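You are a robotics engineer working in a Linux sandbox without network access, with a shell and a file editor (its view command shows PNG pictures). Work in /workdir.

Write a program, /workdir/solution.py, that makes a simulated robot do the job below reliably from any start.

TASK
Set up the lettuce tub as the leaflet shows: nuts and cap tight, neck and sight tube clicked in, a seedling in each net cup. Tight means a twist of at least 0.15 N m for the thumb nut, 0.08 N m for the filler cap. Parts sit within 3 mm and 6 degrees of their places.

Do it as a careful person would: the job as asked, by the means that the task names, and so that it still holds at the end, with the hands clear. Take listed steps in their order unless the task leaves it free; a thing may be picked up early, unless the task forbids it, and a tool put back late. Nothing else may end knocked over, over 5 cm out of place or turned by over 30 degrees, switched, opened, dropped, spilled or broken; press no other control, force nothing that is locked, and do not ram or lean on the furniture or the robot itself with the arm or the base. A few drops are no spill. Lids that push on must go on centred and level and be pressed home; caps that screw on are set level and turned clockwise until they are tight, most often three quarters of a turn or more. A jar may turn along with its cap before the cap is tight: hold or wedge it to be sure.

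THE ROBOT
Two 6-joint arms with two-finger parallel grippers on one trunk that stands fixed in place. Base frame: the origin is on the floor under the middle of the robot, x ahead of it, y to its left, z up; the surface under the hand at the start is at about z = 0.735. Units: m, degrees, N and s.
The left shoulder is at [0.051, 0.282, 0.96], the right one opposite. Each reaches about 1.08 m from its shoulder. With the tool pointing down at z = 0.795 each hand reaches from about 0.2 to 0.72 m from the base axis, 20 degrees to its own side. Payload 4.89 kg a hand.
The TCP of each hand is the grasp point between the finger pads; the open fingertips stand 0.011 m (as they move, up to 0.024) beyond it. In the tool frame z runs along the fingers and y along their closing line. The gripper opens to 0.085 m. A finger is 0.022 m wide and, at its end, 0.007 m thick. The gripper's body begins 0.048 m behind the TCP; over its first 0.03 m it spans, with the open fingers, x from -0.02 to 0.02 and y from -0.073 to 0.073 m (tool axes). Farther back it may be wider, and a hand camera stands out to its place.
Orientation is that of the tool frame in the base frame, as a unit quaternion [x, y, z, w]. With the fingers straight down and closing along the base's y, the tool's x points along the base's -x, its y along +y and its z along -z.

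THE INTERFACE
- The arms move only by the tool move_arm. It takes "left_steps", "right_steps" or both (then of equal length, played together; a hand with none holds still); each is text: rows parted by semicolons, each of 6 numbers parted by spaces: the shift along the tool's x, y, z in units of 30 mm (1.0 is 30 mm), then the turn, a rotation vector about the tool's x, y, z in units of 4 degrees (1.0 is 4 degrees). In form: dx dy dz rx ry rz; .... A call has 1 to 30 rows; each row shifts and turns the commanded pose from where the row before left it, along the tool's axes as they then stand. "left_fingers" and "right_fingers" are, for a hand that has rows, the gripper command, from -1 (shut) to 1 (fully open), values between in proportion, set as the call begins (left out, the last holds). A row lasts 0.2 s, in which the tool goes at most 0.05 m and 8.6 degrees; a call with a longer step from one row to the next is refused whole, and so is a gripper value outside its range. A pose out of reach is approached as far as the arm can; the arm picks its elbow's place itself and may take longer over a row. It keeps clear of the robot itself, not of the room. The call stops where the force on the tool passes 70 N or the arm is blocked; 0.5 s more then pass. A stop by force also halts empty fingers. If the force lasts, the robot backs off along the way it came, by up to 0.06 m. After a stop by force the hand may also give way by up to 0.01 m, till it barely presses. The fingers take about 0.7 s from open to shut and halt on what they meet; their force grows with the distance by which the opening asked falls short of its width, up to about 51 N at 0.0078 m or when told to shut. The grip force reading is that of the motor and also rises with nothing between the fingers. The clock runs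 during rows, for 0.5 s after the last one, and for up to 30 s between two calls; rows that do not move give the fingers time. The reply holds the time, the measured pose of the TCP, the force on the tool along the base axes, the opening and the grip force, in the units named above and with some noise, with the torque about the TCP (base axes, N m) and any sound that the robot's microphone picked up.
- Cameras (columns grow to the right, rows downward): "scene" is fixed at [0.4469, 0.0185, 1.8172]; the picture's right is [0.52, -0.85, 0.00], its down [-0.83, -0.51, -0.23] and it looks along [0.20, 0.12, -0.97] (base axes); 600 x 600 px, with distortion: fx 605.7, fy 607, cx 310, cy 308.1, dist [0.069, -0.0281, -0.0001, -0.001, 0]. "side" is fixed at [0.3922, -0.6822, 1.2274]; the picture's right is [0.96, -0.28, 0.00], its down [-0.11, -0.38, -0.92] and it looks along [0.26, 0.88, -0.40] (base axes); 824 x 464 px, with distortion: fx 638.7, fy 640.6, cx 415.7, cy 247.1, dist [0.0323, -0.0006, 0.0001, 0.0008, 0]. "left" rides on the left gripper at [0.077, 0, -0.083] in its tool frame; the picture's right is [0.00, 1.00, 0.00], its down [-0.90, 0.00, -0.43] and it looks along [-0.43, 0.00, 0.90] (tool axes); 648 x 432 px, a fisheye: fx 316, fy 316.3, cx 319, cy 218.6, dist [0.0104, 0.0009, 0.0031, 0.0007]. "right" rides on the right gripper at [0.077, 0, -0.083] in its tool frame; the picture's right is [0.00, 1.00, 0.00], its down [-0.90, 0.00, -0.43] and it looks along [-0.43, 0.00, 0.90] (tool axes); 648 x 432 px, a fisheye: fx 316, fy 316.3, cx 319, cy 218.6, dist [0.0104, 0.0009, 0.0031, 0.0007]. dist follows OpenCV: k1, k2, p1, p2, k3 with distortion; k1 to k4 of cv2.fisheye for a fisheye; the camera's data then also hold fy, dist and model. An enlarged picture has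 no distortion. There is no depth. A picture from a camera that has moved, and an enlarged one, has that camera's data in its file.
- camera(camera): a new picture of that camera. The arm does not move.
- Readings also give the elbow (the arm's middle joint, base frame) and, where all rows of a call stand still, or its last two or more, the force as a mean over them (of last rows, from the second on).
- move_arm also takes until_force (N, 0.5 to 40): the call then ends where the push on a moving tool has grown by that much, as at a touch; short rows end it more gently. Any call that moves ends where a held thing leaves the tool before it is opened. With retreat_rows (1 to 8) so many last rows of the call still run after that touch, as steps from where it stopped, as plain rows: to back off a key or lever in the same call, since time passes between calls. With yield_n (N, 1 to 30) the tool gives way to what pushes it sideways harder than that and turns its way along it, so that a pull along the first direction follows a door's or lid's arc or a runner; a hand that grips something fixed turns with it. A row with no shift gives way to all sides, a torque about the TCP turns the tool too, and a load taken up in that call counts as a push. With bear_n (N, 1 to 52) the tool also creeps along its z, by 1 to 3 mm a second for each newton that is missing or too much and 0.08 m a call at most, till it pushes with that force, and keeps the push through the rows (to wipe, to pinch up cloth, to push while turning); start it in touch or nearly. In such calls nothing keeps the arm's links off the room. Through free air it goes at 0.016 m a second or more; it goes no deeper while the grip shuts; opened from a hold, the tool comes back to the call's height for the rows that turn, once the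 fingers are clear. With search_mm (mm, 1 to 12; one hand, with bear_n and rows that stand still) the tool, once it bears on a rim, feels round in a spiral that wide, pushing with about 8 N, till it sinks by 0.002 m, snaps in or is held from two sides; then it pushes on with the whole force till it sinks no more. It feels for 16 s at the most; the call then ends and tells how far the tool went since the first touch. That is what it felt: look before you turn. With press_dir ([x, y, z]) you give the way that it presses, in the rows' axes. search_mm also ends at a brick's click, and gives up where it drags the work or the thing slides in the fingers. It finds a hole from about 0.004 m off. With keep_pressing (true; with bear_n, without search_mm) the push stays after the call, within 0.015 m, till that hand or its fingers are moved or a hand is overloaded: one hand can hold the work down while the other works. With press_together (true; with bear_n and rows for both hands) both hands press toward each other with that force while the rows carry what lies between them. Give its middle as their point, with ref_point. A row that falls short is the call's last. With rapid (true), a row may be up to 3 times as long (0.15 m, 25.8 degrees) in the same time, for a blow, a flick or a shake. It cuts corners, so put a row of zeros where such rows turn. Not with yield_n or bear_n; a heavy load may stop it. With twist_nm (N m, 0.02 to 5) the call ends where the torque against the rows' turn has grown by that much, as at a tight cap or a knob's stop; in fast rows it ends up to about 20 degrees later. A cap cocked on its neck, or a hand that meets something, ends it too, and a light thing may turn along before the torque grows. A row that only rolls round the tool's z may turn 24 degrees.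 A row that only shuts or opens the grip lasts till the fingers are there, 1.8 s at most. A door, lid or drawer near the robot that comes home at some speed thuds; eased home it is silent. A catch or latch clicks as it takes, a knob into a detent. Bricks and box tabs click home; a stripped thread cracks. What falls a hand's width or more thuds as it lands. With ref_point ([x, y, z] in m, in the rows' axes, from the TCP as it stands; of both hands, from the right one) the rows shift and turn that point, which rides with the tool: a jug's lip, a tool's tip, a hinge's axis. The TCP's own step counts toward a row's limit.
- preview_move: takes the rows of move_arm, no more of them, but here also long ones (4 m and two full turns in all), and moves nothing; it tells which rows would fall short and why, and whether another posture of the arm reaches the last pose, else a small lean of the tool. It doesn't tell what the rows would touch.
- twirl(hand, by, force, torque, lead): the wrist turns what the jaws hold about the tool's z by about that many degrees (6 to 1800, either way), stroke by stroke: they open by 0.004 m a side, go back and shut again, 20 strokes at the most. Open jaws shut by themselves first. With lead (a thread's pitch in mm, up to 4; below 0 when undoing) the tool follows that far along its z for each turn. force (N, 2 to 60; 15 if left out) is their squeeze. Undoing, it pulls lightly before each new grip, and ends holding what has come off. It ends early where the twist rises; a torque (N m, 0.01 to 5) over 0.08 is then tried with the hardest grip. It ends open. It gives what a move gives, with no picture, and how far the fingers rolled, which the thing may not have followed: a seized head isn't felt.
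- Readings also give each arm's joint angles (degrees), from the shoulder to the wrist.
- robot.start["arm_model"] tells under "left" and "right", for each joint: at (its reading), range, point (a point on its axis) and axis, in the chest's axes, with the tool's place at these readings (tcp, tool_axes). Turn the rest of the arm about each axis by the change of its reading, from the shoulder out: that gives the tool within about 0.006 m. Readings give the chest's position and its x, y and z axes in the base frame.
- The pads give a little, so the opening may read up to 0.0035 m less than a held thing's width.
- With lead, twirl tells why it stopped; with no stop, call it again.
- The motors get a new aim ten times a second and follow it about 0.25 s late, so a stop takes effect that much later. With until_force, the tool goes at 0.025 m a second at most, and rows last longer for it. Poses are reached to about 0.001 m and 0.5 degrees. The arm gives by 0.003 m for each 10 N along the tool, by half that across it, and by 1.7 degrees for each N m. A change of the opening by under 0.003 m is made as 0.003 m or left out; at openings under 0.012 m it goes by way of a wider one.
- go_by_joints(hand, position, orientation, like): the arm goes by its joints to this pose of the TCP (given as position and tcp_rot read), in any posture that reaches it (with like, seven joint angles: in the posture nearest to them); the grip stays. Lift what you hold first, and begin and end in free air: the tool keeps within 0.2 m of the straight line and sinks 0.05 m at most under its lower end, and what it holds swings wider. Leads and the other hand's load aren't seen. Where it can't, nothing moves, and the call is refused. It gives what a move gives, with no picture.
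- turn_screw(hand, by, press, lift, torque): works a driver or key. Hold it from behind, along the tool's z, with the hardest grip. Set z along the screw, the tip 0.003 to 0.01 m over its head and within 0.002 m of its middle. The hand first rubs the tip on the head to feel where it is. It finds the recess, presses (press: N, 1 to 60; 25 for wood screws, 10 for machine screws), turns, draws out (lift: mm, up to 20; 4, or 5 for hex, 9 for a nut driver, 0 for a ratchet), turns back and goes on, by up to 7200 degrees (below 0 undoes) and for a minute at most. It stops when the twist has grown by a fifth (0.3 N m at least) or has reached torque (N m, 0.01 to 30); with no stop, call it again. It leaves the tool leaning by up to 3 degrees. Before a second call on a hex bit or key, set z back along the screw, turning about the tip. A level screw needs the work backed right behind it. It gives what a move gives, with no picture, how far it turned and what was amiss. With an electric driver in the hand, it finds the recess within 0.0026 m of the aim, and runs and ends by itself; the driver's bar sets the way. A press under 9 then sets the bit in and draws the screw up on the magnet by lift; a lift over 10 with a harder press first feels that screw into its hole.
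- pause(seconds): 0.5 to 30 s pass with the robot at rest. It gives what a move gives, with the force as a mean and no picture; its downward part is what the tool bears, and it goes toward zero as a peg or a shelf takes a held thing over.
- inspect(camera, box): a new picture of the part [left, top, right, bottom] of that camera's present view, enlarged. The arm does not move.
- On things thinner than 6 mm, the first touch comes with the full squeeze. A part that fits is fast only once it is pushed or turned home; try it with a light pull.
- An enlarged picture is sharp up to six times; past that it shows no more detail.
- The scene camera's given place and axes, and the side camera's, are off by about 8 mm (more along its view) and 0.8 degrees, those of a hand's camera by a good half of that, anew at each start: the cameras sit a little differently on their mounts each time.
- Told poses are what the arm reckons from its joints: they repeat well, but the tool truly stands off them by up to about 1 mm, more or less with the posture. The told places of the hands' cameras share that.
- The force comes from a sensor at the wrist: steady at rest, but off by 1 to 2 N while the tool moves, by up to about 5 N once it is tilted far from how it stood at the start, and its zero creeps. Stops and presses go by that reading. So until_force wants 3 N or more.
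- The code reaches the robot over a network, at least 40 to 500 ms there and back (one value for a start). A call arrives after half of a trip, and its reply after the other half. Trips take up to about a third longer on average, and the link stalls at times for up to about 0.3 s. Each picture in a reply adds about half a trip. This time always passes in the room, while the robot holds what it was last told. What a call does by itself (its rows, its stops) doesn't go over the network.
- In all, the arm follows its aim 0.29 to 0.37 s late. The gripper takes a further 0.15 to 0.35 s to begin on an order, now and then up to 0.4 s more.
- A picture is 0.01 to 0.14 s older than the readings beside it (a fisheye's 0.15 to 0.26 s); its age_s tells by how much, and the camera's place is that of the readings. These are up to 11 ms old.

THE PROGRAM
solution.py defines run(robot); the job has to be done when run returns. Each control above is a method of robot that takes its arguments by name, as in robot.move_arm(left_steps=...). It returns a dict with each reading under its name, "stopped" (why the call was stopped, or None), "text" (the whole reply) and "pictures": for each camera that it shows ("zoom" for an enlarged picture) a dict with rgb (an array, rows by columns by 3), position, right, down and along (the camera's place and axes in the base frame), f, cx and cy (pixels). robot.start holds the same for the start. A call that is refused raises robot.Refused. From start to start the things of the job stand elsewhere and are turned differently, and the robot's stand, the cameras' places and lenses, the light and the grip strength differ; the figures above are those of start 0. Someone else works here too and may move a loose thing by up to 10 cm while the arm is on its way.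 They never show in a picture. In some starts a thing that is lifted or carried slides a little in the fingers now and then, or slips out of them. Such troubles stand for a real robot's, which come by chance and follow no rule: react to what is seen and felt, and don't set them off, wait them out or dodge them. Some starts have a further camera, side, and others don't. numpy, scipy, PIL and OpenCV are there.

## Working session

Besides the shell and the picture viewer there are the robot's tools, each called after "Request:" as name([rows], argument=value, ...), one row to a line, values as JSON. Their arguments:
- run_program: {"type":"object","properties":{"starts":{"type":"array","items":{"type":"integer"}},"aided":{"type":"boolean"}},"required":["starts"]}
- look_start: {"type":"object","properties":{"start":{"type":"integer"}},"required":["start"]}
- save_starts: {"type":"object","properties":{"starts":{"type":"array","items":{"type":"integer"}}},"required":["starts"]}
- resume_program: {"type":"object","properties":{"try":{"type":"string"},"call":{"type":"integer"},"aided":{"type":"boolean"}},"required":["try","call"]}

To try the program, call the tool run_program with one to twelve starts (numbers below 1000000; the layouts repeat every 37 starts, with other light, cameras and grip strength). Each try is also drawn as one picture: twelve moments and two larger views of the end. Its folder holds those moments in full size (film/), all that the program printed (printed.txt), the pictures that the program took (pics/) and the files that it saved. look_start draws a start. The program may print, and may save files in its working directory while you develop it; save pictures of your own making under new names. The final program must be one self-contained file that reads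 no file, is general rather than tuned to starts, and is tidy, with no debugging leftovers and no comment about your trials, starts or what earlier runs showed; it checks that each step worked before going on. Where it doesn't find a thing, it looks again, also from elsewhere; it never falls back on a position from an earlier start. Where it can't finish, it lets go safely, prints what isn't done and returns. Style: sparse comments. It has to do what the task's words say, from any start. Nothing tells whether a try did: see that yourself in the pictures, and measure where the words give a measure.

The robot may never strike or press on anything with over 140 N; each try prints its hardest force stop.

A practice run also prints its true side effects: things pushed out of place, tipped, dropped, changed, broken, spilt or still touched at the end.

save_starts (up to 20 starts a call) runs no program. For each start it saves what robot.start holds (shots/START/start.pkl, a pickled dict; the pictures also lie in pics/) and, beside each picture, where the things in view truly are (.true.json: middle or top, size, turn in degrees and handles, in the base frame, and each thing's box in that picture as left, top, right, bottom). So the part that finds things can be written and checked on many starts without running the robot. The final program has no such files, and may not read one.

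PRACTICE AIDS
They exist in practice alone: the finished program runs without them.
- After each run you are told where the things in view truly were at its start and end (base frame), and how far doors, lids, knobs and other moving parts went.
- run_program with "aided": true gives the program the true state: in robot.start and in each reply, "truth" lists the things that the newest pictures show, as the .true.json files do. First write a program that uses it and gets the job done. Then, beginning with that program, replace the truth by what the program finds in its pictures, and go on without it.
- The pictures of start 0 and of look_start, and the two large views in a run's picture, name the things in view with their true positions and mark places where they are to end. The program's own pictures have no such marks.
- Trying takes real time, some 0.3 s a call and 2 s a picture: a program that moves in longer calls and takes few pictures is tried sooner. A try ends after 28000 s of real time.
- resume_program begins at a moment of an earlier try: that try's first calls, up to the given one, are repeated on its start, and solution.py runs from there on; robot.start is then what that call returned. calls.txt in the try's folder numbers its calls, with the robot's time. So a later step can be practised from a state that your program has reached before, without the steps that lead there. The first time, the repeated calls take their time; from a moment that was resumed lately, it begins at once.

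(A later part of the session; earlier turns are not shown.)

```bash
cd /workdir && cat src/2_vision.py src/3_bench.py
```

```text
# ---------------------------------------------------------------- vision

CAMERA_AT = np.array([77, 0, -83]) * MM
CAMERA_AXES = turn([0, -25.5, 0]) @ turn([0, 0, 90])
UNSURE = 0.35


def tip_depth(width):
    """How far the fingertips stand beyond the TCP."""
    return 0.0245 - 0.05715 + np.sqrt(0.05715 ** 2 - (width / 2 - 0.0054) ** 2)


class Camera:
    """What is learnt of a hand camera: how it sits off its told place, and its colour cast."""

    def __init__(self):
        self.shift, self.twist, self.cast = np.zeros(3), np.eye(3), np.zeros(3)


class View:
    """An enlarged picture from a hand camera."""

    def __init__(self, picture, camera, width):
        self.camera, self.width = camera, width
        self.rgb = np.ascontiguousarray(picture['rgb'], np.uint8)
        self.f, self.centre = picture['f'], np.array([picture['cx'], picture['cy']]) - 0.5
        self.told_eye = np.array(picture['position'])
        self.told_axes = frame(np.array(picture['along']), np.array(picture['right']))
        self.tool_R = self.told_axes @ CAMERA_AXES.T
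        self.tool_p = self.told_eye - self.tool_R @ CAMERA_AT
        self.weigh()

    @property
    def eye(self):
        return self.told_eye + self.told_axes @ self.camera.shift

    @property
    def axes(self):
        return self.told_axes @ self.camera.twist

    def project(self, points):
        local = (points - self.eye) @ self.axes
        return local[..., :2] * (self.f / np.maximum(local[..., 2:], 0.01)) + self.centre

    def rays(self, pixels):
        return unit(np.insert((pixels - self.centre) / self.f, 2, 1, -1)) @ self.axes.T

    def index(self, pixels):
        """Rows and columns; what lies outside the picture falls on its border."""
        column, row = np.moveaxis(np.clip(pixels + 0.5, 0, np.array(self.rgb.shape[1::-1]) - 1).astype(int), -1, 0)
        return row, column

    def cover(self, mask, points):
        pixels = np.clip(self.project(points), -9000, 9000).astype(np.int32)
        cv2.fillConvexPoly(mask, cv2.convexHull(pixels), 1)
        return mask

    def screen(self, things):
        """From now on what lies within the outlines of these things counts as hidden."""
        self.hidden = self.blind.astype(np.uint8)
        for thing in things:
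            self.cover(self.hidden, thing.hull)

    def grain(self, thing):
        return norm(thing.middle - self.eye) / self.f / max(self.shows(thing), 0.01) ** 4

    def allows(self, thing):
        """Whether the thing shows where it is thought to be, or may be hidden there."""
        return likeness(thing.shape, thing.p[None], thing.R[None], [self])[0] > 0.65 * self.shows(thing) - 0.2

    def shows(self, thing):
        """The share of a thing that is in plain sight."""
        points = thing.shape.spots(thing.p[None], thing.R[None], self.eye)[0][0, :48]
        return 1 - self.hidden[self.index(self.project(points))].mean()

    def log(self):
        return np.log(cv2.GaussianBlur(self.rgb.astype(np.float32), (0, 0), 0.8) + 12)

    def weigh(self):
        """Marks what the fingers hide, and rates how well each pixel shows each colour."""
        blind = np.pad(np.zeros(np.array(self.rgb.shape[:2]) - 6, np.uint8), 3, constant_values=1)
        y, z = self.width / 2 / MM, tip_depth(self.width) / MM
        for side in (-1, 1):
            for half, corners in ((12, [(y - 1, z + 1), (y + 9, z + 1), (y + 16, z - 20), (y - 1, z - 38)]),
                                  (15, [(y - 1, z - 38), (y + 16, z - 20), (y + 33, z - 48), (68, -80), (10, -80)])):
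                points = np.array([(s * half, side * a, b) for a, b in corners for s in (-1, 1)]) * MM
                self.cover(blind, placed(points, self.tool_p, self.tool_R))
        self.blind, self.hidden = blind > 0, blind
        red, green, blue = np.moveaxis(self.log() - self.camera.cast.astype(np.float32), -1, 0)
        light = (red + green + blue) / 3
        red, blue, light = red - green, blue - green, light - np.percentile(light[~self.blind][::7], 70)
        self.evidence = np.empty((PIT + 1, *light.shape), np.uint8)
        size = int(0.009 * self.f / (self.eye[2] - 0.75)) | 1
        pits = cv2.morphologyEx(light, cv2.MORPH_BLACKHAT, np.ones((size, size)))
        self.evidence[PIT] = 255 * np.clip((pits - 0.1) / 0.25, 0, 1)
        for layer, (hue, width, widening, strength, lightness) in zip(self.evidence, COLOURS.values()):
            c, s, _ = heading(hue).tolist()
            along, across = c * red + s * blue, np.abs(c * blue - s * red)
            margin = np.min([width + widening * along - across, along - strength[0], strength[1] - along - 0.15 * light,
                             (light - lightness[0]) / 6, (lightness[1] - light) / 6], 0)
            layer[:] = 255 * np.clip(0.5 + margin / 0.05, 0, 1)

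    def sample(self, pixels):
        x, y = np.moveaxis(pixels.astype(np.float32), -1, 0)
        return cv2.remap(self.rgb, x, y, cv2.INTER_LINEAR, borderMode=cv2.BORDER_REPLICATE).astype(np.float32)


def balance(views, table):
    """Sets their camera's colour cast from points on the bare table."""
    shades = []
    for view in views:
        index = view.index(view.project(table))
        shades.append(view.log()[index][~view.blind[index]])
    shades = np.concatenate(shades)
    views[0].camera.cast = np.median(shades - shades[:, 1:2], 0) - TABLE_HUE
    for view in views:
        view.weigh()


def likeness(shape, p, R, views):
    """For many poses, how well the shape's colours fill its outline and stop there."""
    total = 0
    for view in views:
        points, colour = shape.spots(p, R, view.eye)
        index = view.index(view.project(points))
        evidence = np.where(view.hidden[index], UNSURE, view.evidence[(colour, *index)] / 255)
        total = total + evidence[:, :48].mean(1) - 0.7 * evidence[:, 48:].mean(1)
    return total / len(views)


def settle(thing, views, slack, axes=np.eye(3)):
    """Shakes a thing into the pose of best likeness; slack is in mm along and degrees about the axes."""
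    shape, mean, scatter = thing.shape, np.zeros(6), np.eye(6)
    for _ in range(5):
        steps = RNG.multivariate_normal(mean, scatter, 100)
        steps[0] = mean
        R = turn(steps[:, 3:] * slack[3:] @ axes.T) @ thing.R
        p = thing.middle + steps[:, :3] * slack[:3] @ axes.T * MM - R @ shape.middle
        scores = likeness(shape, p, R, views)
        best = np.argsort(0.01 * dot(steps, steps) - scores)[:15]
        mean, scatter = steps[best].mean(0), 0.7 * np.cov(steps[best].T) + 0.3 * scatter
    thing.p, thing.R, thing.score = p[best[0]], R[best[0]], scores[best[0]]


def match(thing, view, reach):
    """Finds the thing's edges in a view: points, normals of their planes of sight, weights, outline's length."""
    points, tangent, outward, colour = thing.shape.edges(thing.p, thing.R, view.eye)
    pixels = view.project(points)
    keep = view.hidden[view.index(pixels)] == 0
    if not keep.any():
        return np.zeros((0, 3)), np.zeros((0, 3)), np.zeros(0), 0
    points, tangent, outward, colour, pixels = (v[keep] for v in (points, tangent, outward, colour, pixels))
    along = unit(view.project(points + 1e-4 * tangent) - pixels)
    across = along[:, ::-1] * [1, -1]
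    facing = np.sign(dot(view.project(points + 1e-4 * outward) - pixels, across))
    span = max(reach * MM * view.f / norm(thing.middle - view.eye), 1.5)
    pitch = max(0.5, span / 12)
    t = pitch * np.arange(-int(span / pitch) - 8, int(span / pitch) + 9)
    line = pixels[:, None] + t[:, None] * across[:, None]
    shades = sum(view.sample(line + k * pitch * along[:, None]) for k in (-2, 0, 2)) / 3
    change = gaussian_filter1d(shades, 1.8, 1, 1) / np.sqrt(shades.mean(2, keepdims=True) + 20)
    evidence = view.evidence[(colour[:, None], *view.index(line))] / 255
    beyond = facing[:, None] * t > 0
    own, other = (np.einsum('nt,ntc->nc', w / w.sum(1, keepdims=True), shades)
                  for w in ((evidence ** 2 + 0.01) * (1.05 - beyond), ((1 - evidence) ** 2 + 0.01) * (0.05 + beyond)))
    key = other - own
    key = unit(key - own * (dot(own, key) / (dot(own, own) + 3600))[:, None])  # blind to shading
    inner = facing[:, None] == 0
    slope = np.where(inner, norm(change), np.maximum(facing[:, None] * dot(change, key[:, None]), 0))
    drop = np.clip(-10 * facing[:, None] * gaussian_filter1d(evidence, 4, 1, 1), 0, 1)
    worth = np.minimum(slope / 0.3, 1) * np.where(inner, 0.5 if reach < 1.5 else 0.1, 0.15 + drop)
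    peak = (slope >= np.roll(slope, 1, 1)) & (slope > np.roll(slope, -1, 1)) & (np.abs(t) <= span)
    worth = worth * (peak & (view.hidden[view.index(line)] == 0))
    i = np.clip(np.argmax(worth * np.sqrt(slope) * np.exp(-0.7 * (t / span) ** 2), 1), 1, len(t) - 2)
    row = np.arange(len(i))
    a, b, c = (slope[row, i + k] for k in (-1, 0, 1))
    found = t[i] + pitch * np.clip(0.5 * (a - c) / np.minimum(a - 2 * b + c, -1e-9), -1, 1)
    normal = unit(np.cross(view.rays(pixels + found[:, None] * across), tangent))
    return points, normal, worth[row, i], np.count_nonzero(facing)


def align(thing, views, slack, axes=np.eye(3), reaches=(3, 2, 1.2, 0.8, 0.6), camera=None):
    """Fits a thing's edges, and a camera's seat if one is given. Returns a rating of the fit, near 1 if good."""
    start, unknowns = thing.copy(), 12 if camera else 6
    prior = np.diag(1 / np.r_[slack, 6, 6, 6, 1, 1, 1][:unknowns] ** 2)
    for reach in reaches:
        rows, gaps, worth, outline = [], [], [], 0
        for view in views:
            points, normal, weight, outer = match(thing, view, reach)
            outline += outer
            arm, sight = points - thing.middle, points - view.eye
            rows.append(np.c_[normal @ axes, np.radians(np.cross(arm, normal) @ axes / MM),
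                              -normal @ view.told_axes, np.radians(np.cross(normal, sight) @ view.told_axes / MM)])
            gaps.append(dot(normal, sight) / MM)
            worth.append(weight)
        rows, gaps, worth = np.concatenate(rows)[:, :unknowns], np.concatenate(gaps), np.concatenate(worth)
        if len(gaps) < 12:
            return 0.0
        gone = np.r_[(thing.middle - start.middle) @ axes / MM, turn_of(thing.R @ start.R.T) @ axes]
        if camera:
            gone = np.r_[gone, camera.shift / MM, turn_of(camera.twist)]
        step = np.zeros(unknowns)
        for scale in (0.8, 0.4, 0.25, 0.25):
            weight = worth / (1 + ((gaps + rows @ step) / (scale * reach)) ** 2) * 1200 * len(views) / len(gaps)
            step = -np.linalg.solve(rows.T * weight @ rows + prior, rows.T * weight @ gaps + prior @ gone)
        middle = thing.middle + axes @ step[:3] * MM
        thing.R = turn(axes @ step[3:6]) @ thing.R
        thing.p = middle - thing.R @ thing.shape.middle
        if camera:
            camera.shift, camera.twist = camera.shift + step[6:9] * MM, turn(step[9:]) @ camera.twist
    fits = np.minimum(worth / 0.3, 1) / (1 + ((gaps + rows @ step) / max(0.35, 0.4 * reach)) ** 2)
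    return (np.sum(fits) - 0.3 * len(fits)) / (0.5 * max(outline, 12))


def locate(shape, centre, distance, yaws, views):
    """Finds a level plate within some distance of a point, and turned by one of the yaws."""
    steps = np.arange(-distance, distance, 0.012)
    x, y, yaw = np.array(list(product(steps, steps, yaws))).T
    p, R = centre + np.c_[x, y, 0 * x], turn(yaw[:, None] * UP)
    scores = np.concatenate([likeness(shape, p[i:i + 2000], R[i:i + 2000], views) for i in range(0, len(p), 2000)])
    thing = Thing(shape, p[np.argmax(scores)], R[np.argmax(scores)])
    settle(thing, views, np.array([6, 6, 0.1, 0.01, 0.01, 4]))
    return thing


# ---------------------------------------------------------------- the bench

# Boxes in mm from the middle of the tub's rim: their ranges of x, y and z.
TABLE = (-385, 430, -650, 550, -999, -80)
BOARD = (-120, 210, -430, 430, -99, -71)
BASIN = (-85, 85, -140, 140, -99, -67.5)
SOCKET = (157, 177, -384, -364, -99, -67.5)
CLOTH = (-95, 145, -650, -436, -99, -35)
RACK = (150, 190, -200, 200, -99, -61)
HOLDERS = [(150, 180, -308, -272, -99, -62), (147, 183, -397, -353, -99, -62)]
CLEATS = [(-100, -85, -82, 82, -99, -59), (85, 100, -82, 82, -99, -59), (-52, 52, -154, -140, -99, -59),
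          (-52, 52, 140, 154, -99, -59)]
WALLS = [(425, 999, -999, 999, -999, 999), (-999, 999, 540, 999, -999, 999)]
FIXTURES = [TABLE, BOARD, CLOTH, RACK, *HOLDERS, *CLEATS, *WALLS]
COUNTS = {CUP: 6, SEEDLING: 6, FLOAT: 1, NECK: 1, CAP: 1, NUT: 2, TUBE: 1}
FLAT = np.array([1, 1, 0.005, 0.001, 0.001, 0.001])


def within(local, box, margin=0):
    x, y = local[..., 0], local[..., 1]
    return (x > box[0] - margin) & (x < box[1] + margin) & (y > box[2] - margin) & (y < box[3] + margin)


def tilted(tilts, step):
    """Axes with these tilts, towards all sides; and the tilt of each."""
    tilts, azimuths = np.array([(t, a) for t in tilts for a in range(0, 360, step if t % 180 else 360)], float).T
    return frame(leaning(tilts, azimuths), heading(azimuths + 90)), tilts


class Bench:
    """What is known of the things on the table."""

    def __init__(self, tub):
        self.tub, self.lid, self.loose, self.fitted = tub, None, [], []
        self.leaflet = Thing(LEAFLET, tub.at(305, 15, 54), tub.R @ turn([0, -61.5, 0]))

    @property
    def closed(self):
        return self.lid in self.fitted

    def all(self, shape):
        return [t for t in [self.lid] + self.loose if t and t.shape is shape]

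    def ground(self, points):
        local = self.tub.local(points)
        places = [within(local, box) for box in (BASIN, SOCKET, BOARD)]
        return self.tub.p[2] + MM * np.select(places, [5 if self.closed else BASIN[5], SOCKET[5], BOARD[5]], TABLE[5])

    def clearance(self, points, *but):
        """How far points are from everything known, in mm and up to about 80."""
        local = self.tub.local(points)
        low, high = local.reshape(-1, 3).min(0), local.reshape(-1, 3).max(0)
        found = np.full(points.shape[:-1], 99.0)
        for box in FIXTURES:
            if np.all(box[::2] < high + 30) and np.all(box[1::2] > low - 30):
                found = np.minimum(found, box_distance(local, box))
        things = {self.tub, self.leaflet, self.lid, *self.loose, *self.fitted} - {None, *but}
        for thing in things | {Thing(CROWN, t.p, t.R) for t in things if t.shape is SEEDLING}:
            corners = self.tub.local(thing.hull)
            near = np.all((local > corners.min(0) - 80) & (local < corners.max(0) + 80), -1)
            found[near] = np.minimum(found[near], thing.distance(points[near]))
        return found

    def screen(self, view, *but):
        view.screen([t for t in self.loose + self.fitted if t not in but and t.shape is not LID])

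    def cover_leaflet(self, view, mask):
        stand = [self.leaflet.at(-5, y, -150) for y in (-250, 250)]
        return view.cover(mask, np.r_[1.05 * self.leaflet.hull - 0.05 * self.leaflet.p, stand])

    def find_leaflet(self, views):
        along = np.arange(-320, 320, 2)
        foot, white = np.array([self.leaflet.at(-135, y, 0) for y in along]), 0
        for view in views:
            view.screen([self.tub])
            index = view.index(view.project(foot))
            white = white + (view.evidence[WHITE][index] / 255 - 0.5) * ~view.blind[index]
        self.leaflet.p = self.leaflet.at(0, along[np.argmax(np.convolve(white, np.ones(210), 'same'))], 0)
        align(self.leaflet, views, np.array([5, 5, 0.1, 0.01, 0.01, 1]), reaches=(10, 6, 4, 2))

    def blind_to(self, shape, view):
        """The part of a view in which a shape cannot be made out."""
        mask = self.cover_leaflet(view, view.hidden.copy())
        for white in {self.tub, self.lid} - {None} if shape is TUBE else ():
            view.cover(mask, white.hull)
        return mask

    def guesses(self, shape, view):
        """Poses at rest for which the shape's middle lies among its colours."""
        shut = self.blind_to(shape, view)
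        step = max(int(0.4 * min(shape.radius, 0.02) * view.f / (view.eye[2] - self.tub.p[2] + 0.07)), 3)
        near = cv2.blur(view.evidence[shape.palette].max(0) * (1 - shut), (3 * step, 3 * step))
        return self.rests(shape, view, np.argwhere(near[::step, ::step] > 70)[:, ::-1] * float(step))

    def rests(self, shape, view, pixels):
        """The poses at rest in which the shape's middle shows at these pixels."""
        rays = view.rays(pixels)
        rays = rays[rays[:, 2] < -0.3][:, None]
        R, tilts = tilted(shape.rests, 30)
        floor = self.tub.p[2] + MM * (5 if self.closed else TABLE[5])
        for _ in range(3):
            middle = view.eye + rays * ((floor + shape.sole(tilts) - view.eye[2]) / rays[..., 2])[..., None]
            floor = self.ground(middle)
        local = self.tub.local(middle)
        seed, rest = np.nonzero(within(local, TABLE, -30) & ~within(local, CLOTH) & (local[..., 0] < 330))
        return middle[seed, rest] - R[rest] @ shape.middle, R[rest]

    def best_pose(self, shape, p, R, scores, views):
        """Tries the ways of resting near the best guess, and lets the edges choose."""
        middle, axis, stereo = p + R @ shape.middle, R[..., 2], len(views) > 1
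        upright = (axis[:, 2] > 0.99) & (np.abs(p[:, 2] - self.ground(p)) < MM)
        near = norm(middle - middle[np.argmax(scores)]) < 0.012 + shape.height / 4
        left, found = np.where(near & (scores > scores.max() - 0.35), scores + upright, -1), []
        while left.max() > 0 and len(found) < (8 if stereo else 4):
            i = np.argmax(left)
            left[upright if upright[i] else angle(axis, axis[i]) < (45 if stereo else 65)] = -1
            thing = Thing(shape, p[i], R[i])
            slack = 3 * FLAT if upright[i] else np.array([3, 3, 3 if stereo else 1, 10, 10, 10])
            settle(thing, views, slack)
            edges = align(thing, views, slack / (1 if stereo else 3), reaches=(2, 1.2, 0.9, 0.7)[:3 + stereo])
            thing.score = likeness(shape, thing.p[None], thing.R[None], views)[0]
            usual = 0.05 * (thing.tilt < 120) + upright[i] * (0.04 if stereo else 0.22)
            found.append((thing.score + 0.3 * edges + usual, thing))
        return max(found, key=lambda v: v[0])[1]

    def keep(self, thing, view):
        self.screen(view)
        if not self.closed:
            view.cover(view.hidden, self.tub.hull)
        if view.allows(thing) and not any(thing.overlaps(other) for other in self.loose):
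            self.loose.append(thing)

    def scan(self, view):
        """Brings the list of loose things up to date with a view."""
        known, self.loose = sorted(self.loose, key=lambda t: norm(t.middle - view.eye)), []
        view.screen([])
        for thing in [t for t in known if view.grain(t) > t.grain]:
            self.keep(thing, view)
        self.screen(view)
        guesses = {shape: self.guesses(shape, view) for shape, count in COUNTS.items()
                   if count > sum(t.shape is shape for t in self.fitted)}
        for enough, shape in product((0.72, 0.55), guesses):
            p, R = guesses[shape]
            while len(p):
                scores = likeness(shape, p, R, [view])
                p, R, scores = (v[scores > 0.3] for v in (p, R, scores))
                if not len(p) or scores.max() < enough - 0.2:
                    break
                thing = self.best_pose(shape, p, R, scores, [view])
                if thing.score < enough:
                    break
                thing.grain = view.grain(thing) * (0.85 / thing.score) ** 4
                self.loose.append(thing)
                view.cover(view.hidden, thing.hull)
            guesses[shape] = p, R
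        for thing in known:
            self.keep(thing, view)

    def stand_up(self, thing, views, floor):
        """Refits a thing as standing straight at a height."""
        thing.p, thing.R = thing.middle * [1, 1, 0] + floor * UP, frame(UP, thing.R[:, 0])
        align(thing, views, 2 * FLAT, reaches=(2, 1.2, 0.8, 0.6))

    def face_leaves(self, thing, views):
        """Turns a standing seedling's x along its longest leaves."""
        yaws = np.arange(0.0, 360, 10)
        tips = thing.p + MM * np.array([r * heading(yaws) + h * UP for r, h in product((15, 17, 19), (70, 74, 78))])
        leafy = np.min([view.evidence[LEAF][view.index(view.project(tips))] for view in views], 0).mean(0)
        x, y, _ = leafy @ heading(2 * yaws)
        thing.R = turn(np.degrees(np.arctan2(y, x)) / 2 * UP)

    def study(self, thing, views):
        """Works out from two views how a thing lies."""
        shape = thing.shape
        self.loose = [t for t in self.loose if t is thing or t.score > thing.score or not t.meets(thing)]
        for view in views:
            self.screen(view, thing)
            if shape is TUBE:
                view.hidden = self.blind_to(shape, view)
        p, R = map(np.concatenate, zip(self.guesses(shape, views[-1]), ([thing.p], [thing.R]),
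                                       *[self.rests(shape, view, view.project(thing.middle[None])) for view in views]))
        near = norm(p + R @ shape.middle - thing.middle) < 0.015 + shape.height / 2
        p, R = p[near], R[near]
        sight = thing.middle - views[-1].eye
        p, R = np.r_[p, p + 6 * MM * sight / sight[2]], np.r_[R, R]
        found = self.best_pose(shape, p, R, likeness(shape, p, R, views), views)
        thing.p, thing.R, thing.score = found.p, found.R, found.score
        floor = min(self.ground(thing.p + 6 * MM * heading(np.arange(0.0, 360, 45))), key=lambda z: abs(z - thing.p[2]))
        if thing.tilt < 8 and abs(thing.p[2] - floor) < 8 * MM:
            self.stand_up(thing, views, self.ground(thing.p) if shape is SEEDLING else floor)
            if shape is SEEDLING:
                self.face_leaves(thing, views)
        else:
            thing.R = frame(thing.axis, UP)
            thing.p = thing.p + max(np.max(self.ground(thing.middle) - thing.hull[:, 2]), 0) * UP

    def confirm(self, thing, view, earlier):
        """Refines a thing's pose with the last view before the grip."""
        before = thing.copy()
        self.screen(view, thing)
        if thing.shape is LID:
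            align(thing, [view], np.array([3, 3, 0.5, 0.3, 0.3, 1]))
        elif thing.tilt < 1:
            settle(thing, [view], 1.5 * FLAT)
            self.stand_up(thing, [view], before.p[2])
        else:
            align(thing, earlier + [view, view], np.array([2, 2, 2, 6, 6, 6]))
        thing.score = likeness(thing.shape, thing.p[None], thing.R[None], [view])[0]
        if thing.score < 0.6 * view.shows(thing) - 0.1 or norm(thing.middle - before.middle) > 5 * MM:
            raise Trouble(f'the {thing.shape.name} is no longer where it was')

    def find_lid(self, views):
        points = []
        for view in views:
            view.screen([self.tub])
            self.cover_leaflet(view, view.hidden)
            white = cv2.erode(view.evidence[WHITE] * (1 - view.hidden), np.ones((15, 15)))
            rays = view.rays(np.argwhere(white[::6, ::6] > 200)[:, ::-1] * 6.0)
            points.append(view.eye + rays * ((self.tub.p[2] - 0.055 - view.eye[2]) / rays[:, 2:]))
        points = np.concatenate(points)
        points = points[within(self.tub.local(points), TABLE, -45)]
        self.lid = None
        if len(points) > 100:
            lid = locate(LID, np.median(points, 0), 0.06, np.arange(0.0, 360, 6), views)
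            if align(lid, views, np.array([9, 9, 4, 3, 3, 5]), reaches=(9, 6, 4, 2.5, 1.5, 1)) > 0.3:
                self.lid = lid

    def drift(self, view, held):
        """How far off its known place the tub or its lid shows in this view."""
        base = self.lid if self.closed else self.tub
        seen = base.copy()
        self.screen(view)
        view.cover(view.hidden, held.hull)
        align(seen, [view], 2 * FLAT)
        return seen.p - base.p
```

```bash
cd /workdir && cat src/4_arm.py src/5_plan.py
```

```text
# ---------------------------------------------------------------- arms

OPEN = 0.085


@lru_cache(None)
def gripper(opening):
    """Spheres that fill the hand at an opening in mm: their centres in the tool frame and radii in mm."""
    y, tip = opening / 2, tip_depth(opening * MM) / MM
    half = [(x, y + t, tip, 0) for x in (-11, -5.5, 0, 5.5, 11) for t in (0, 7)]
    half += [(x, y + t, tip - back, 0) for back, thick in ((8, 9), (18, 12), (30, 14))
             for x in (-11, 0, 11) for t in (0, thick)]
    half += [(0, y + 10, tip - 40, 11), (0, y + 20, tip - 51, 13), (0, y / 2 + 30, -64, 20), (0, 20, -68, 20)]
    spheres = np.array([(x, side * y, z, r) for x, y, z, r in half for side in (-1, 1)]
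                       + [(0, 0, z, 42) for z in (-110, -150, -190)]
                       + [(82, 0, -100, 26), (52, 0, -104, 20), (-42, 0, -102, 22), (0, 0, -242, 58)])
    return spheres[:, :3] * MM, spheres[:, 3]


class Arm:
    """One arm with its hand and camera. Poses are those of the TCP as the camera's data give it."""

    def __init__(self, robot, side):
        self.robot, self.side, self.mirror = robot, side, 1 if side == 'left' else -1
        self.shoulder = np.array([0.06, 0.42 * self.mirror, 0.96])
        self.camera, self.bias, self.load, self.sounds = Camera(), np.zeros(3), None, []
        self.read(robot.start)

    def read(self, reply):
        self.p = np.array(reply[self.side + '_position']) + self.bias
        self.R = Rotation.from_quat(reply[self.side + '_tcp_rot']).as_matrix()
        self.force = np.array(reply[self.side + '_ft_force'])
        self.width, self.squeeze = reply[self.side + '_gripper_width'], reply[self.side + '_grasp_force']
        self.stopped = reply.get('stopped') or ''
        self.sounds += re.findall('snap|pop', str(reply.get('heard')))

    def call(self, control, **arguments):
        try:
            return getattr(self.robot, control)(**arguments)
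        except self.robot.Refused as refusal:
            raise Trouble(f'the robot refused: {refusal}') from refusal

    @property
    def held(self):
        return self.load.carried_by(self.p, self.R)

    def wrist(self, p, z):
        """The direction of the wrist's middle link, its two joints, and how much reach is left."""
        out = p - 0.242 * z - self.shoulder
        aside = np.arcsin(np.minimum(0.134 / norm(out[..., :2]), 1))
        ahead = heading(np.degrees(np.arctan2(out[..., 1], out[..., 0]) + self.mirror * aside))
        left = np.cross(UP, ahead)
        link = unit(np.cross(z, left))
        joint = out - 0.1 * link
        joints = self.shoulder + np.stack([joint, joint + 0.127 * self.mirror * left], -2)
        return link, joints, 0.816 - np.hypot(dot(joint, ahead), joint[..., 2])

    def spare(self, p, z):
        """How far a pose lies within the room that the arm works in."""
        wrist = (p - 0.242 * z)[..., :2]
        own, other = (norm(wrist - self.shoulder[:2] * [1, side]) for side in (1, -1))
        return np.min([self.wrist(p, z)[2], wrist[..., 0] - 0.21, self.mirror * wrist[..., 1] + 0.28,
                       own - 0.295, other - 0.35], 0)

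    def roll(self, p, R):
        link = self.wrist(p, R[..., 2])[0]
        return np.degrees(np.arctan2(dot(link, R[..., 1]), -dot(link, R[..., 0])))

    def axes(self, p, z, roll):
        return frame(z, -self.wrist(p, z)[0]) @ turn(np.multiply.outer(roll, UP))

    def body(self, p, R, opening):
        """Spheres that fill the hand and the wrist in these poses."""
        centres, radii = gripper(round(opening / MM))
        return np.concatenate([placed(centres, p, R), self.wrist(p, R[..., 2])[1]], -2), np.r_[radii, 62, 66]

    def play(self, rows, opening=None, **options):
        if opening is not None:
            options[self.side + '_fingers'] = float(np.clip(2 * opening / OPEN - 1, -1, 1))
        for first in range(0, len(rows), 30):
            text = ';'.join(' '.join(f'{v:.5f}' for v in row) for row in rows[first:first + 30])
            self.read(self.call('move_arm', **{self.side + '_steps': text}, **options))
            if self.stopped:
                break

    def follow(self, p, R, still=2, **options):
        """Goes through the poses, one to a row."""
        p, R = np.r_[[self.p], p], np.r_[[self.R], R]
        shifts = np.einsum('nij,ni->nj', R[:-1], np.diff(p, axis=0)) / 0.03
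        turns = turn_of(np.swapaxes(R[:-1], 1, 2) @ R[1:]) / 4
        self.play(np.r_[np.c_[shifts, turns], np.zeros((still, 6))], **options)

    def line(self, p, R=None, step=0.03, **options):
        swing = turn_of(self.R.T @ (self.R if R is None else R))
        t = np.linspace(0, 1, int(max(norm(p - self.p) / step, norm(swing) / 6)) + 2)[1:, None]
        self.follow(self.p + t * (p - self.p), self.R @ turn(t * swing), **options)

    def adjust(self, p, R):
        """Comes to rest at a pose close by."""
        for _ in range(3):
            if norm((p - self.p) * [1, 1, 0.6]) < 0.6 * MM and norm(turn_of(self.R.T @ R)) < 0.4:
                break
            self.line(p, R)

    def feel_down(self, z, slow=0.0, force=4):
        """Goes straight down to a height, slowly at the end. Tells whether it touched something."""
        fast = max(self.p[2] - z - slow, 0)
        drops = np.r_[np.linspace(0, fast, int(fast / 0.005) + 2)[1:],
                      np.linspace(fast, self.p[2] - z, int(slow / 0.0016) + 2)[1:]]
        self.follow(self.p - drops[:, None] * UP, np.tile(self.R, (len(drops), 1, 1)), until_force=force)
        return bool(self.stopped)

    def press(self, force, rows=8, **options):
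        self.play(np.zeros((rows, 6)), bear_n=force, **options)

    def grip(self, opening):
        self.play(np.zeros((1, 6)), opening)

    def twirl(self, by, lead, **options):
        """Returns how far in mm the turns made would take a thread."""
        reply = self.call('twirl', hand=self.side, by=by, lead=lead, force=20, **options)
        self.read(reply)
        return abs(float(reply.get('fingers rolled', 0)) * lead) / 360

    def look(self, centre, half):
        """An enlarged picture of the square round a point."""
        corners = centre + half * np.array(list(product((-1, 0, 1), (-1, 0, 1), (0,))))
        sight = (corners - self.p - self.R @ CAMERA_AT) @ self.R @ CAMERA_AXES
        pixels = [324, 216] + 317 * unit(sight[:, :2]) * np.arctan2(norm(sight[:, :2]), sight[:, 2])[:, None]
        box = np.r_[np.clip(pixels.min(0), 0, [580, 370]), np.clip(pixels.max(0), 60, [648, 432])]
        reply = self.call('inspect', camera=self.side, box=[int(v) for v in box])
        view = View(reply['pictures']['zoom'], self.camera, self.width)
        self.bias, self.p = self.bias + view.tool_p - self.p, view.tool_p
        return view


# ---------------------------------------------------------------- grips

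# Where on its axis a part is held, how far past that the fingertips reach, its width there and the
# opening to ask for, all in mm. The first hold is the best.
HOLDS = {
    FLOAT: [(75, 13, 5, 0), (48, 6, 5, 0), (14, 4, 30, 24), (14, 0, 30, 24)],
    NUT: [(9, 5.5, 25.6, 0), (9, 2, 25.6, 0), (9, -1, 25.6, 0)],
    TUBE: [(46, 20, 18, 0), (32, 5, 18, 0), (32, 1, 18, 0), (44, 4, 18, 0), (44, 0, 18, 0), (22, 1, 18, 0),
           (38, -1.5, 18, 0)],
    NECK: [(19, 7, 25.7, 0), (19, 3, 25.7, 0), (9, 5, 36, 0), (9, 1, 36, 0)],
    CAP: [(8, 5, 34.8, 28), (8, 1, 34.8, 28), (8, -2, 34.8, 28)],
    CUP: [(43, 4.5, 49, 45.5), (43, 1.5, 49, 45.5), (35.6, 7, 52, 48.5), (35.6, 2, 52, 48.5)],
    SEEDLING: [(48, 7, 34.5, 32.2), (48, 3, 34.5, 32.2), (42, 5, 33.5, 31.2)],
    LID: [(13, 10, 12, 0)],
}
LEANS = (0, 10, 20, 32, 45, 57, 70, 90, 110, 125, 138)


class Grip:
    """A pose of the tool in a part's own frame, with the openings that go with it."""

    def __init__(self, hold, lean, play, cost):
        height, reach, self.width, self.ask = np.array(hold) * MM
        self.lean, self.opening, self.cost = lean, self.width + play * MM, cost
        self.R = turn([0, 180.0 + lean, 0])
        self.p = height * UP + self.R[:, 2] * (reach - tip_depth(self.width))

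    def poses(self, p, R):
        return p + R @ self.p, R @ self.R


@lru_cache(None)
def grips(shape):
    """The grips in which nothing but the pads meets the part."""
    if shape is LID:
        found = [Grip(HOLDS[LID][0], 0, 20, 0) for _ in range(2)]
        for grip, yaw in zip(found, (90, 270)):
            grip.R = turn(yaw * UP) @ grip.R
        return found
    found = []
    for (rank, hold), lean, play in product(enumerate(HOLDS[shape]), {*LEANS, *np.negative(LEANS)}, (13, 6)):
        grip = Grip(hold, lean, play, 0.3 * rank + abs(lean) / 40 + 3 / play)
        centres, radii = gripper(round(hold[2] + 2))
        if np.min(shape.distance(placed(centres, grip.p, grip.R) / MM) - 1.1 * radii) > 0:
            found.append(grip)
    return found


def hand_costs(bench, arm, choices, p, R, *but):
    """How awkward each grip is on a part in each of the poses; infinite where it cannot be done."""
    costs = np.full((len(choices), len(R)), np.inf)
    tools = [np.array(v) for v in zip(*[grip.poses(p, R) for grip in choices])]
    spare = np.minimum(*[arm.spare(tools[0] + rise * UP, tools[1][..., 2]) for rise in (0, 0.07)])
    tilt, roll = angle(tools[1][..., 2], -UP), np.abs(arm.roll(*tools))
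    usable = (spare > 0.012) & (tilt < 60) & (roll < 168)
    for opening in {grip.opening for grip in choices}:
        these = usable & np.array([grip.opening == opening for grip in choices])[:, None]
        room = np.full(costs.shape, 99.0)
        for rise, weight in ((0, 3), (6, 1), (25, 1), (55, 1)):
            these &= room > 1.5
            if these.any():
                centres, radii = arm.body(tools[0][these] + rise * MM * UP, tools[1][these], opening)
                gaps = (bench.clearance(centres, *but) - radii) * np.where(radii, 0.4, weight)
                room[these] = np.minimum(room[these], gaps.min(-1))
        these &= room > 1.5
        costs[these] = (6 / room + tilt / 50 + (roll / 170) ** 2 + 0.01 / spare)[these]
    return costs


class Plan:
    """Which arm takes a thing by which grip, and how the thing is turned where it is set down."""

    def __init__(self, arm, grip, thing, goal, cost):
        self.arm, self.grip, self.thing, self.goal, self.cost = arm, grip, thing, goal, cost


def plan(bench, arms, thing, goals, lean, without=()):
    """The easiest way to bring a thing to the first of the goals that can be reached, or None."""
    choices = [grip for grip in grips(thing.shape) if abs(grip.lean) <= lean]
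    spins = turn(np.arange(0, 1 if thing.shape is LID else 360, 15)[:, None] * UP)
    leaves = np.abs(spins[:, 0, 1]) * (thing.shape is SEEDLING and thing.tilt < 1)
    leaves = np.where(leaves < 0.75, 6 * leaves ** 2, np.inf)
    picks = [(arm, leaves + hand_costs(bench, arm, choices, thing.p, thing.R @ spins, thing, *without)) for arm in arms]
    for goal in goals:
        plans = []
        for arm, pick in picks:
            able = np.flatnonzero(np.isfinite(pick.min(1)))
            if len(able):
                place = hand_costs(bench, arm, [choices[i] for i in able], goal.p, spins @ goal.R, thing, *without)
                for i, row in zip(able, place):
                    j, k = np.argmin(pick[i] + RNG.uniform(0, 0.1, len(spins))), np.argmin(row)
                    grip = copy(choices[i])
                    grip.p, grip.R = grip.poses(0, spins[j])
                    end = Thing(thing.shape, goal.p, spins[k] @ goal.R @ spins[j].T)
                    plans.append(Plan(arm, grip, thing, end, pick[i, j] + row[k] + grip.cost + 0.3 * arms.index(arm)))
        best = min(plans, key=lambda v: v.cost, default=None)
        if best and best.cost < np.inf:
            return best
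    return None
```

```bash
cd /workdir && cat src/6_hands.py
```

```text
# ---------------------------------------------------------------- looking, taking and putting down

TILES = [(-200, 150), (110, 130), (-40, 330), (120, -160), (130, -440), (-190, -440), (-200, -140)]
SPOTS = list(product((-205, -275), (-60, -150, 30, -240, 120, -330)))


class Hands:
    """Both arms at the bench. One works while the other is parked."""

    def __init__(self, robot):
        self.robot, self.bench = robot, None
        self.left, self.right = Arm(robot, 'left'), Arm(robot, 'right')
        self.arm, self.way, self.views, self.flopped = self.right, None, [], []

    @property
    def arms(self):
        return [self.arm, self.left if self.arm is self.right else self.right]

    def room(self, p, R):
        """The least gap in mm that the hand and its load have in each pose."""
        arm = self.arm
        if not self.bench:
            return (p[:, 2] - 0.98) / MM
        centres, radii = arm.body(p, R, arm.width)
        if arm.load:
            centres = np.concatenate([centres, placed(arm.load.hull, p, R)], 1)
            radii = np.r_[radii, 0 * arm.load.hull[:, 0]]
        return np.min(self.bench.clearance(centres, *[self.bench.lid] * bool(arm.load and arm.load.shape is LID)) - radii, 1)

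    def travel(self, p, R, opening=None):
        """Goes straight if the way is free, else up, across and down, and no higher than it must."""
        arm = self.arm
        rolls = arm.roll(arm.p, arm.R), arm.roll(p, R)

        def route(count, top, bow):
            t = np.linspace(0, 1, count)
            points = arm.p + t[:, None] * (p - arm.p)
            points[:, 2] = np.linspace(max(arm.p[2], top), max(p[2], top), count)
            points += bow * np.sin(np.pi * t)[:, None] * unit((arm.shoulder - points) * [1, 1, 0])
            z = unit(arm.R[:, 2] + t[:, None] * (R[:, 2] - arm.R[:, 2]))
            return points, arm.axes(points, z, rolls[0] + t * (rolls[1] - rolls[0]))

        spare = min(arm.spare(arm.p, arm.R[:, 2]) - 0.005, 0.002)
        for top, bow in product(min(arm.p[2], p[2]) + np.arange(0, 0.4, 0.02), (0, 0.08, -0.08)):
            points, axes = route(41, top, bow)
            if arm.spare(points, axes[..., 2]).min() > spare and self.room(points, axes).min() > 16:
                break
        else:
            raise Trouble('there is no free way for the hand')
        pace = 0.6 if arm.load else 1
        length = norm(np.diff(points, axis=0)).sum()
        swing = norm(turn_of(np.swapaxes(axes[:-1], 1, 2) @ axes[1:])).sum()
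        across = list(zip(*route(int(max(length / 0.06, swing / 15) / pace) + 2, top, bow)))

        def upright(a, b, axes):
            count = int(norm(b - a) / 0.04 / pace) + 2
            return [(q, axes) for q in [*np.linspace(a, b, count)[1:], b, b]] if norm(b - a) > MM else []

        poses = upright(arm.p, *across[0]) + across[1:] + across[-1:] * 2 + upright(across[-1][0], p, R)
        arm.follow(*map(np.array, zip(*poses)), still=0, rapid=True, opening=opening)
        if arm.stopped or norm(arm.p - p) > 6 * MM:
            raise Trouble(f'the hand did not arrive ({arm.stopped})')

    def park(self):
        arm = self.arm
        aside = min(self.bench.tub.p[1] + 0.33, 0.55) if arm is self.left and self.bench else 0.55 * arm.mirror
        p = np.array([0.37, aside, 1.08])
        self.travel(p, arm.axes(p, -UP, 0.0), OPEN)

    def use(self, arm):
        if arm is not self.arm:
            self.park()
            self.arm = arm

    def turn_to(self, point):
        """Changes arms where the other one reaches a point much better."""
        self.use(max(self.arms, key=lambda arm: min(arm.spare(point, -UP), 0.03) + 0.02 * (arm is self.arm)))

    def view(self, point, half, distance, roll=0.0, lean=0):
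        """Points the hand at a spot, as near to the way asked as it can, and takes a picture."""
        arm = self.arm
        z = np.repeat(-tilted(range(0, 56, 5), 30)[0][..., 2], 3, 0)
        extra = np.resize([0, 0.05, 0.1], len(z))
        p = point - (distance + extra)[:, None] * z
        R = arm.axes(p, z, np.full(len(z), roll))
        costs = angle(z, lean - UP) + 300 * extra + 1e3 * (arm.spare(p, z) < 0.02) + 1e3 * (self.room(p, R) < 25)
        best = np.argmin(costs)
        if costs[best] > 1e3:
            raise Trouble('the hand cannot get a view')
        self.travel(p[best], R[best], OPEN)
        return arm.look(point, half)

    # ------------------------------------------------------------ first look

    def find_tub(self):
        for x, y in ((0.66, 0.2), (0.6, -0.1), (0.45, 0.3)):
            view = self.view(np.array([x, y, 0.8]), 0.35, 0.3)
            pixels = np.argwhere(cv2.erode(view.evidence[BLUE] * ~view.blind, np.ones((9, 9))) > 200)[:, ::-1]
            if len(pixels) > 3000:
                ray = view.rays(np.median(pixels, 0))
                centre = view.eye + ray * (0.79 - view.eye[2]) / ray[2] + 0.025 * UP
                tub = locate(TUB, centre, 0.06, np.arange(-85.0, 90, 5), [view])
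                align(tub, [view], 20 * FLAT + [0, 0, 0, 0, 0, 5], reaches=(14, 10, 6, 4, 3))
                if tub.score > 0.7:
                    return tub
        raise Trouble('the tub is not in sight')

    def calibrate(self):
        """Learns how the hand's camera sits, from views of the tub. Returns the tub as this hand sees it."""
        tub, camera = self.bench.tub.copy(), self.arm.camera
        out = unit((tub.p - self.arm.shoulder) * [1, 1, 0])
        aside = np.cross(UP, out)
        views = [self.view(tub.p, 0.16, 0.18, roll, lean) for roll, lean in
                 ((0, 0), (110, 0), (40, 0.3 * out + 0.5 * aside), (-40, 0.3 * out - 0.5 * aside), (-110, 0))]
        for reaches in ((14, 10, 10, 6, 4, 2.5), (4, 2.5, 1.4, 1.2, 1.2)):
            rating = align(tub, views, np.array([20, 20, 1, 0.001, 0.001, 5]), reaches=reaches, camera=camera)
        if rating < 0.3:
            raise Trouble('the views of the tub do not agree')
        return tub

    def survey(self):
        self.use(self.left)
        self.bench = Bench(self.find_tub())
        self.bench = bench = Bench(self.calibrate())
        views = []
        for arm, tiles in ((self.left, TILES[:3]), (self.right, TILES[3:])):
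            self.use(arm)
            if arm is self.right:
                self.calibrate()
            seen = [self.view(bench.tub.at(x, y, -75), 0.2, 0.28) for x, y in tiles]
            balance(seen, placed(np.array(list(product(range(-350, -130, 20), range(-400, 400, 20), [-80]))) * MM,
                                 bench.tub.p, bench.tub.R))
            views += seen
        bench.find_leaflet(views)
        bench.find_lid(views[:3])
        for view in views:
            bench.scan(view)

    # ------------------------------------------------------------ single things

    def examine(self, thing):
        """Takes two close views. Returns the thing with its exact pose, or None if it is not there."""
        point, shape = thing.middle, thing.shape
        self.turn_to(point)
        first = np.copysign(50, self.arm.roll(self.arm.p, self.arm.R))
        half, distance = (0.22, 0.24) if shape is LID else (0.11, 0.15)
        self.views = [self.view(point, half, distance, roll) for roll in (first, -first)]
        return self.pick_out(shape, point)

    def pick_out(self, shape, point):
        bench = self.bench
        if shape is LID:
            bench.find_lid(self.views)
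        for view in self.views:
            bench.scan(view)
        if shape is LID:
            return bench.lid
        thing = min(bench.all(shape), key=lambda t: norm(t.middle - point) - 0.15 * t.score, default=None)
        if thing is None or norm(thing.middle - point) > 0.06:
            return None
        bench.study(thing, self.views)
        if thing.score < 0.55:
            bench.loose.remove(thing)
            return None
        return thing

    def look_around(self, point, roll=0.0):
        self.turn_to(point)
        view = self.view(point, 0.22, 0.27, roll)
        if not self.bench.lid:
            self.bench.find_lid([view])
        self.bench.scan(view)

    def flops(self, thing):
        return sum(thing.shape is other.shape and thing.overlaps(other) for other in self.flopped)

    def find(self, shape):
        """Examines the handiest part of a kind, and searches the table if none is known."""
        bench = self.bench
        places = [(bench.tub.at(x, y, -75), roll) for roll in (80.0, -80.0) for x, y in TILES + [(0, 0), (-200, 400)]]
        for _ in range(30):
            known = [t for t in bench.all(shape) if self.flops(t) < 2 or not places]
            if known:
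                thing = min(known, key=lambda t: norm(t.p - bench.tub.p) - t.score + self.flops(t) + t.tilt / 200)
                found = self.examine(thing)
                if found:
                    return found
                self.flopped.append(thing.copy())
                self.look_around(thing.middle)
            elif places:
                self.look_around(*places.pop(0))
        raise Trouble(f'no {shape.name} is in sight')

    def take(self, way):
        bench, arm, grip, thing, shape = self.bench, way.arm, way.grip, way.thing, way.thing.shape
        self.use(arm)
        p, R = grip.poses(thing.p, thing.R)
        self.travel(p + 0.055 * UP, R, grip.opening)
        self.way = way
        bench.confirm(thing, arm.look(thing.middle, max(0.06, shape.radius)), self.views)
        self.flopped.append(thing.copy())
        p, R = grip.poses(thing.p, thing.R)
        arm.adjust(p * [1, 1, 0] + arm.p * UP, R)
        if arm.feel_down(p[2], 6 * MM, 5):
            raise Trouble(f'the fingers met something at the {shape.name}')
        arm.adjust(p, R)
        if shape is SEEDLING:
            arm.grip(grip.ask + 4.5 * MM)
        arm.grip(grip.ask)
        if abs(arm.width - grip.width) > 6 * MM or arm.squeeze < 3 and shape is not SEEDLING:
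            raise Trouble(f'the grip missed the {shape.name}')
        self.flopped.pop()
        arm.load = thing.seen_from(arm.p + R[:, 1] * dot(R[:, 1], p - arm.p), R)
        if thing in bench.loose:
            bench.loose.remove(thing)
        self.lift()

    def lift(self):
        """Lifts the load, and first draws it out from under a neighbour if need be."""
        arm = self.arm
        column = arm.held.hull + np.arange(3, 60, 6)[:, None, None] * MM * UP
        shifts = np.r_[[0 * UP], 12 * MM * heading(np.arange(0, 360, 45.0))]
        gaps = [min([t.distance(column + shift).min() for t in self.bench.loose], default=9) for shift in shifts]
        if gaps[0] < 1.5 * (1 + (arm.load.shape is LID)) and max(gaps) > gaps[0] + 2:
            arm.line(arm.p + 4 * MM * UP)
            arm.line(arm.p + shifts[np.argmax(gaps)], step=0.004)
        arm.line(arm.p + 0.025 * UP, step=0.008, still=0)
        if arm.stopped:
            raise Trouble(f'the {arm.load.shape.name} did not come up ({arm.stopped})')

    def tool_for(self, goal):
        R = goal.R @ self.arm.load.R.T
        return goal.p - R @ self.arm.load.p, R

    def check_load(self, view):
        """Refits the load in the fingers."""
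        arm = self.arm
        held = arm.held
        view.screen([])
        slack = np.array([1.5, 0.5, 1.5, 4, 12, 0.3] if held.shape is NUT else [1.5, 0.3, 1.5, 0.3, 4, 0.3])
        settle(held, [view], slack, arm.R)
        align(held, [view], slack, arm.R)
        return held

    def holding(self):
        arm = self.arm
        if arm.load and arm.load.shape is SEEDLING:
            return self.check_load(arm.look(arm.held.middle, 0.06)).score > 0.5
        return arm.load and arm.squeeze > 3 and arm.width > 3 * MM

    def let_go(self):
        arm = self.arm
        arm.grip(self.way.grip.opening)
        arm.load = self.way = None
        arm.line(arm.p + 0.06 * UP, step=0.015, still=0)

    def free_spots(self, shape, tilt):
        bench = self.bench
        spots = [bench.tub.at(x, y, TABLE[5]) for x, y in SPOTS]
        spots = [p for p in spots if all(norm(t.middle - p) > 0.075 + t.shape.height / 2 for t in bench.loose)]
        R = turn([0, tilt, 0])
        return [Thing(shape, p + shape.sole(tilt) * UP - R @ shape.middle, R) for p in spots[:4]]

    def put_down(self, goal):
        arm = self.arm
        p, R = self.tool_for(goal)
        self.travel(p + 0.03 * UP, R)
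        self.check_load(arm.look(arm.held.middle, 0.06))
        arm.feel_down(p[2] - (1 if goal.shape is SEEDLING else 5) * MM, 10 * MM, 3)
        thing = goal.copy()
        self.let_go()
        thing.score = 1.0
        if thing.shape is not LID:
            self.bench.loose.append(thing)

    def set_aside(self, thing, depth=0):
        """Stands a thing on a free spot, or else lays it there, or else clears a neighbour away."""
        bench, shape = self.bench, thing.shape
        goals = self.free_spots(shape, 0) + self.free_spots(shape, min(shape.rests, key=lambda t: abs(t - 90)))
        way = plan(bench, self.arms, thing, goals, 180)
        if way:
            self.take(way)
            self.put_down(way.goal)
            return
        others = sorted(set(bench.loose) - {thing}, key=lambda t: t.distance(thing.hull).min())[:3]
        for count in range(1, len(others) + 1) if depth < 2 else ():
            if plan(bench, self.arms, thing, goals, 180, others[:count]):
                other = self.examine(others[count - 1])
                return other and self.set_aside(other, depth + 1)
        self.flopped.append(thing.copy())
        raise Trouble(f'no grip fits the {shape.name} where it lies')

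    def fetch(self, goal, lean):
        """Ends with a part in the hand, held so that it can go to the goal."""
        bench, shape = self.bench, goal.shape
        for _ in range(10):
            thing = self.find(shape)
            way = (thing.tilt < 1 or shape is LID) and plan(bench, self.arms, thing, [goal], lean)
            if way:
                return self.take(way)
            if thing.tilt < 1 and not self.flops(thing) and len(bench.all(shape)) > 1:
                self.flopped.append(thing.copy())
            elif shape is not LID:
                self.set_aside(thing)
        raise Trouble(f'the {shape.name} would not come to hand')

    def recover(self):
        """Puts back what the hand still holds, frees the hand and looks at what lies about."""
        arm = self.arm
        if self.way and self.holding():
            arm.line(arm.p + 0.04 * UP, step=0.008)
            self.put_down(self.way.thing)
        elif self.way:
            self.let_go()
        self.look_around(arm.p * [1, 1, 0] + self.bench.ground(arm.p) * UP)
```

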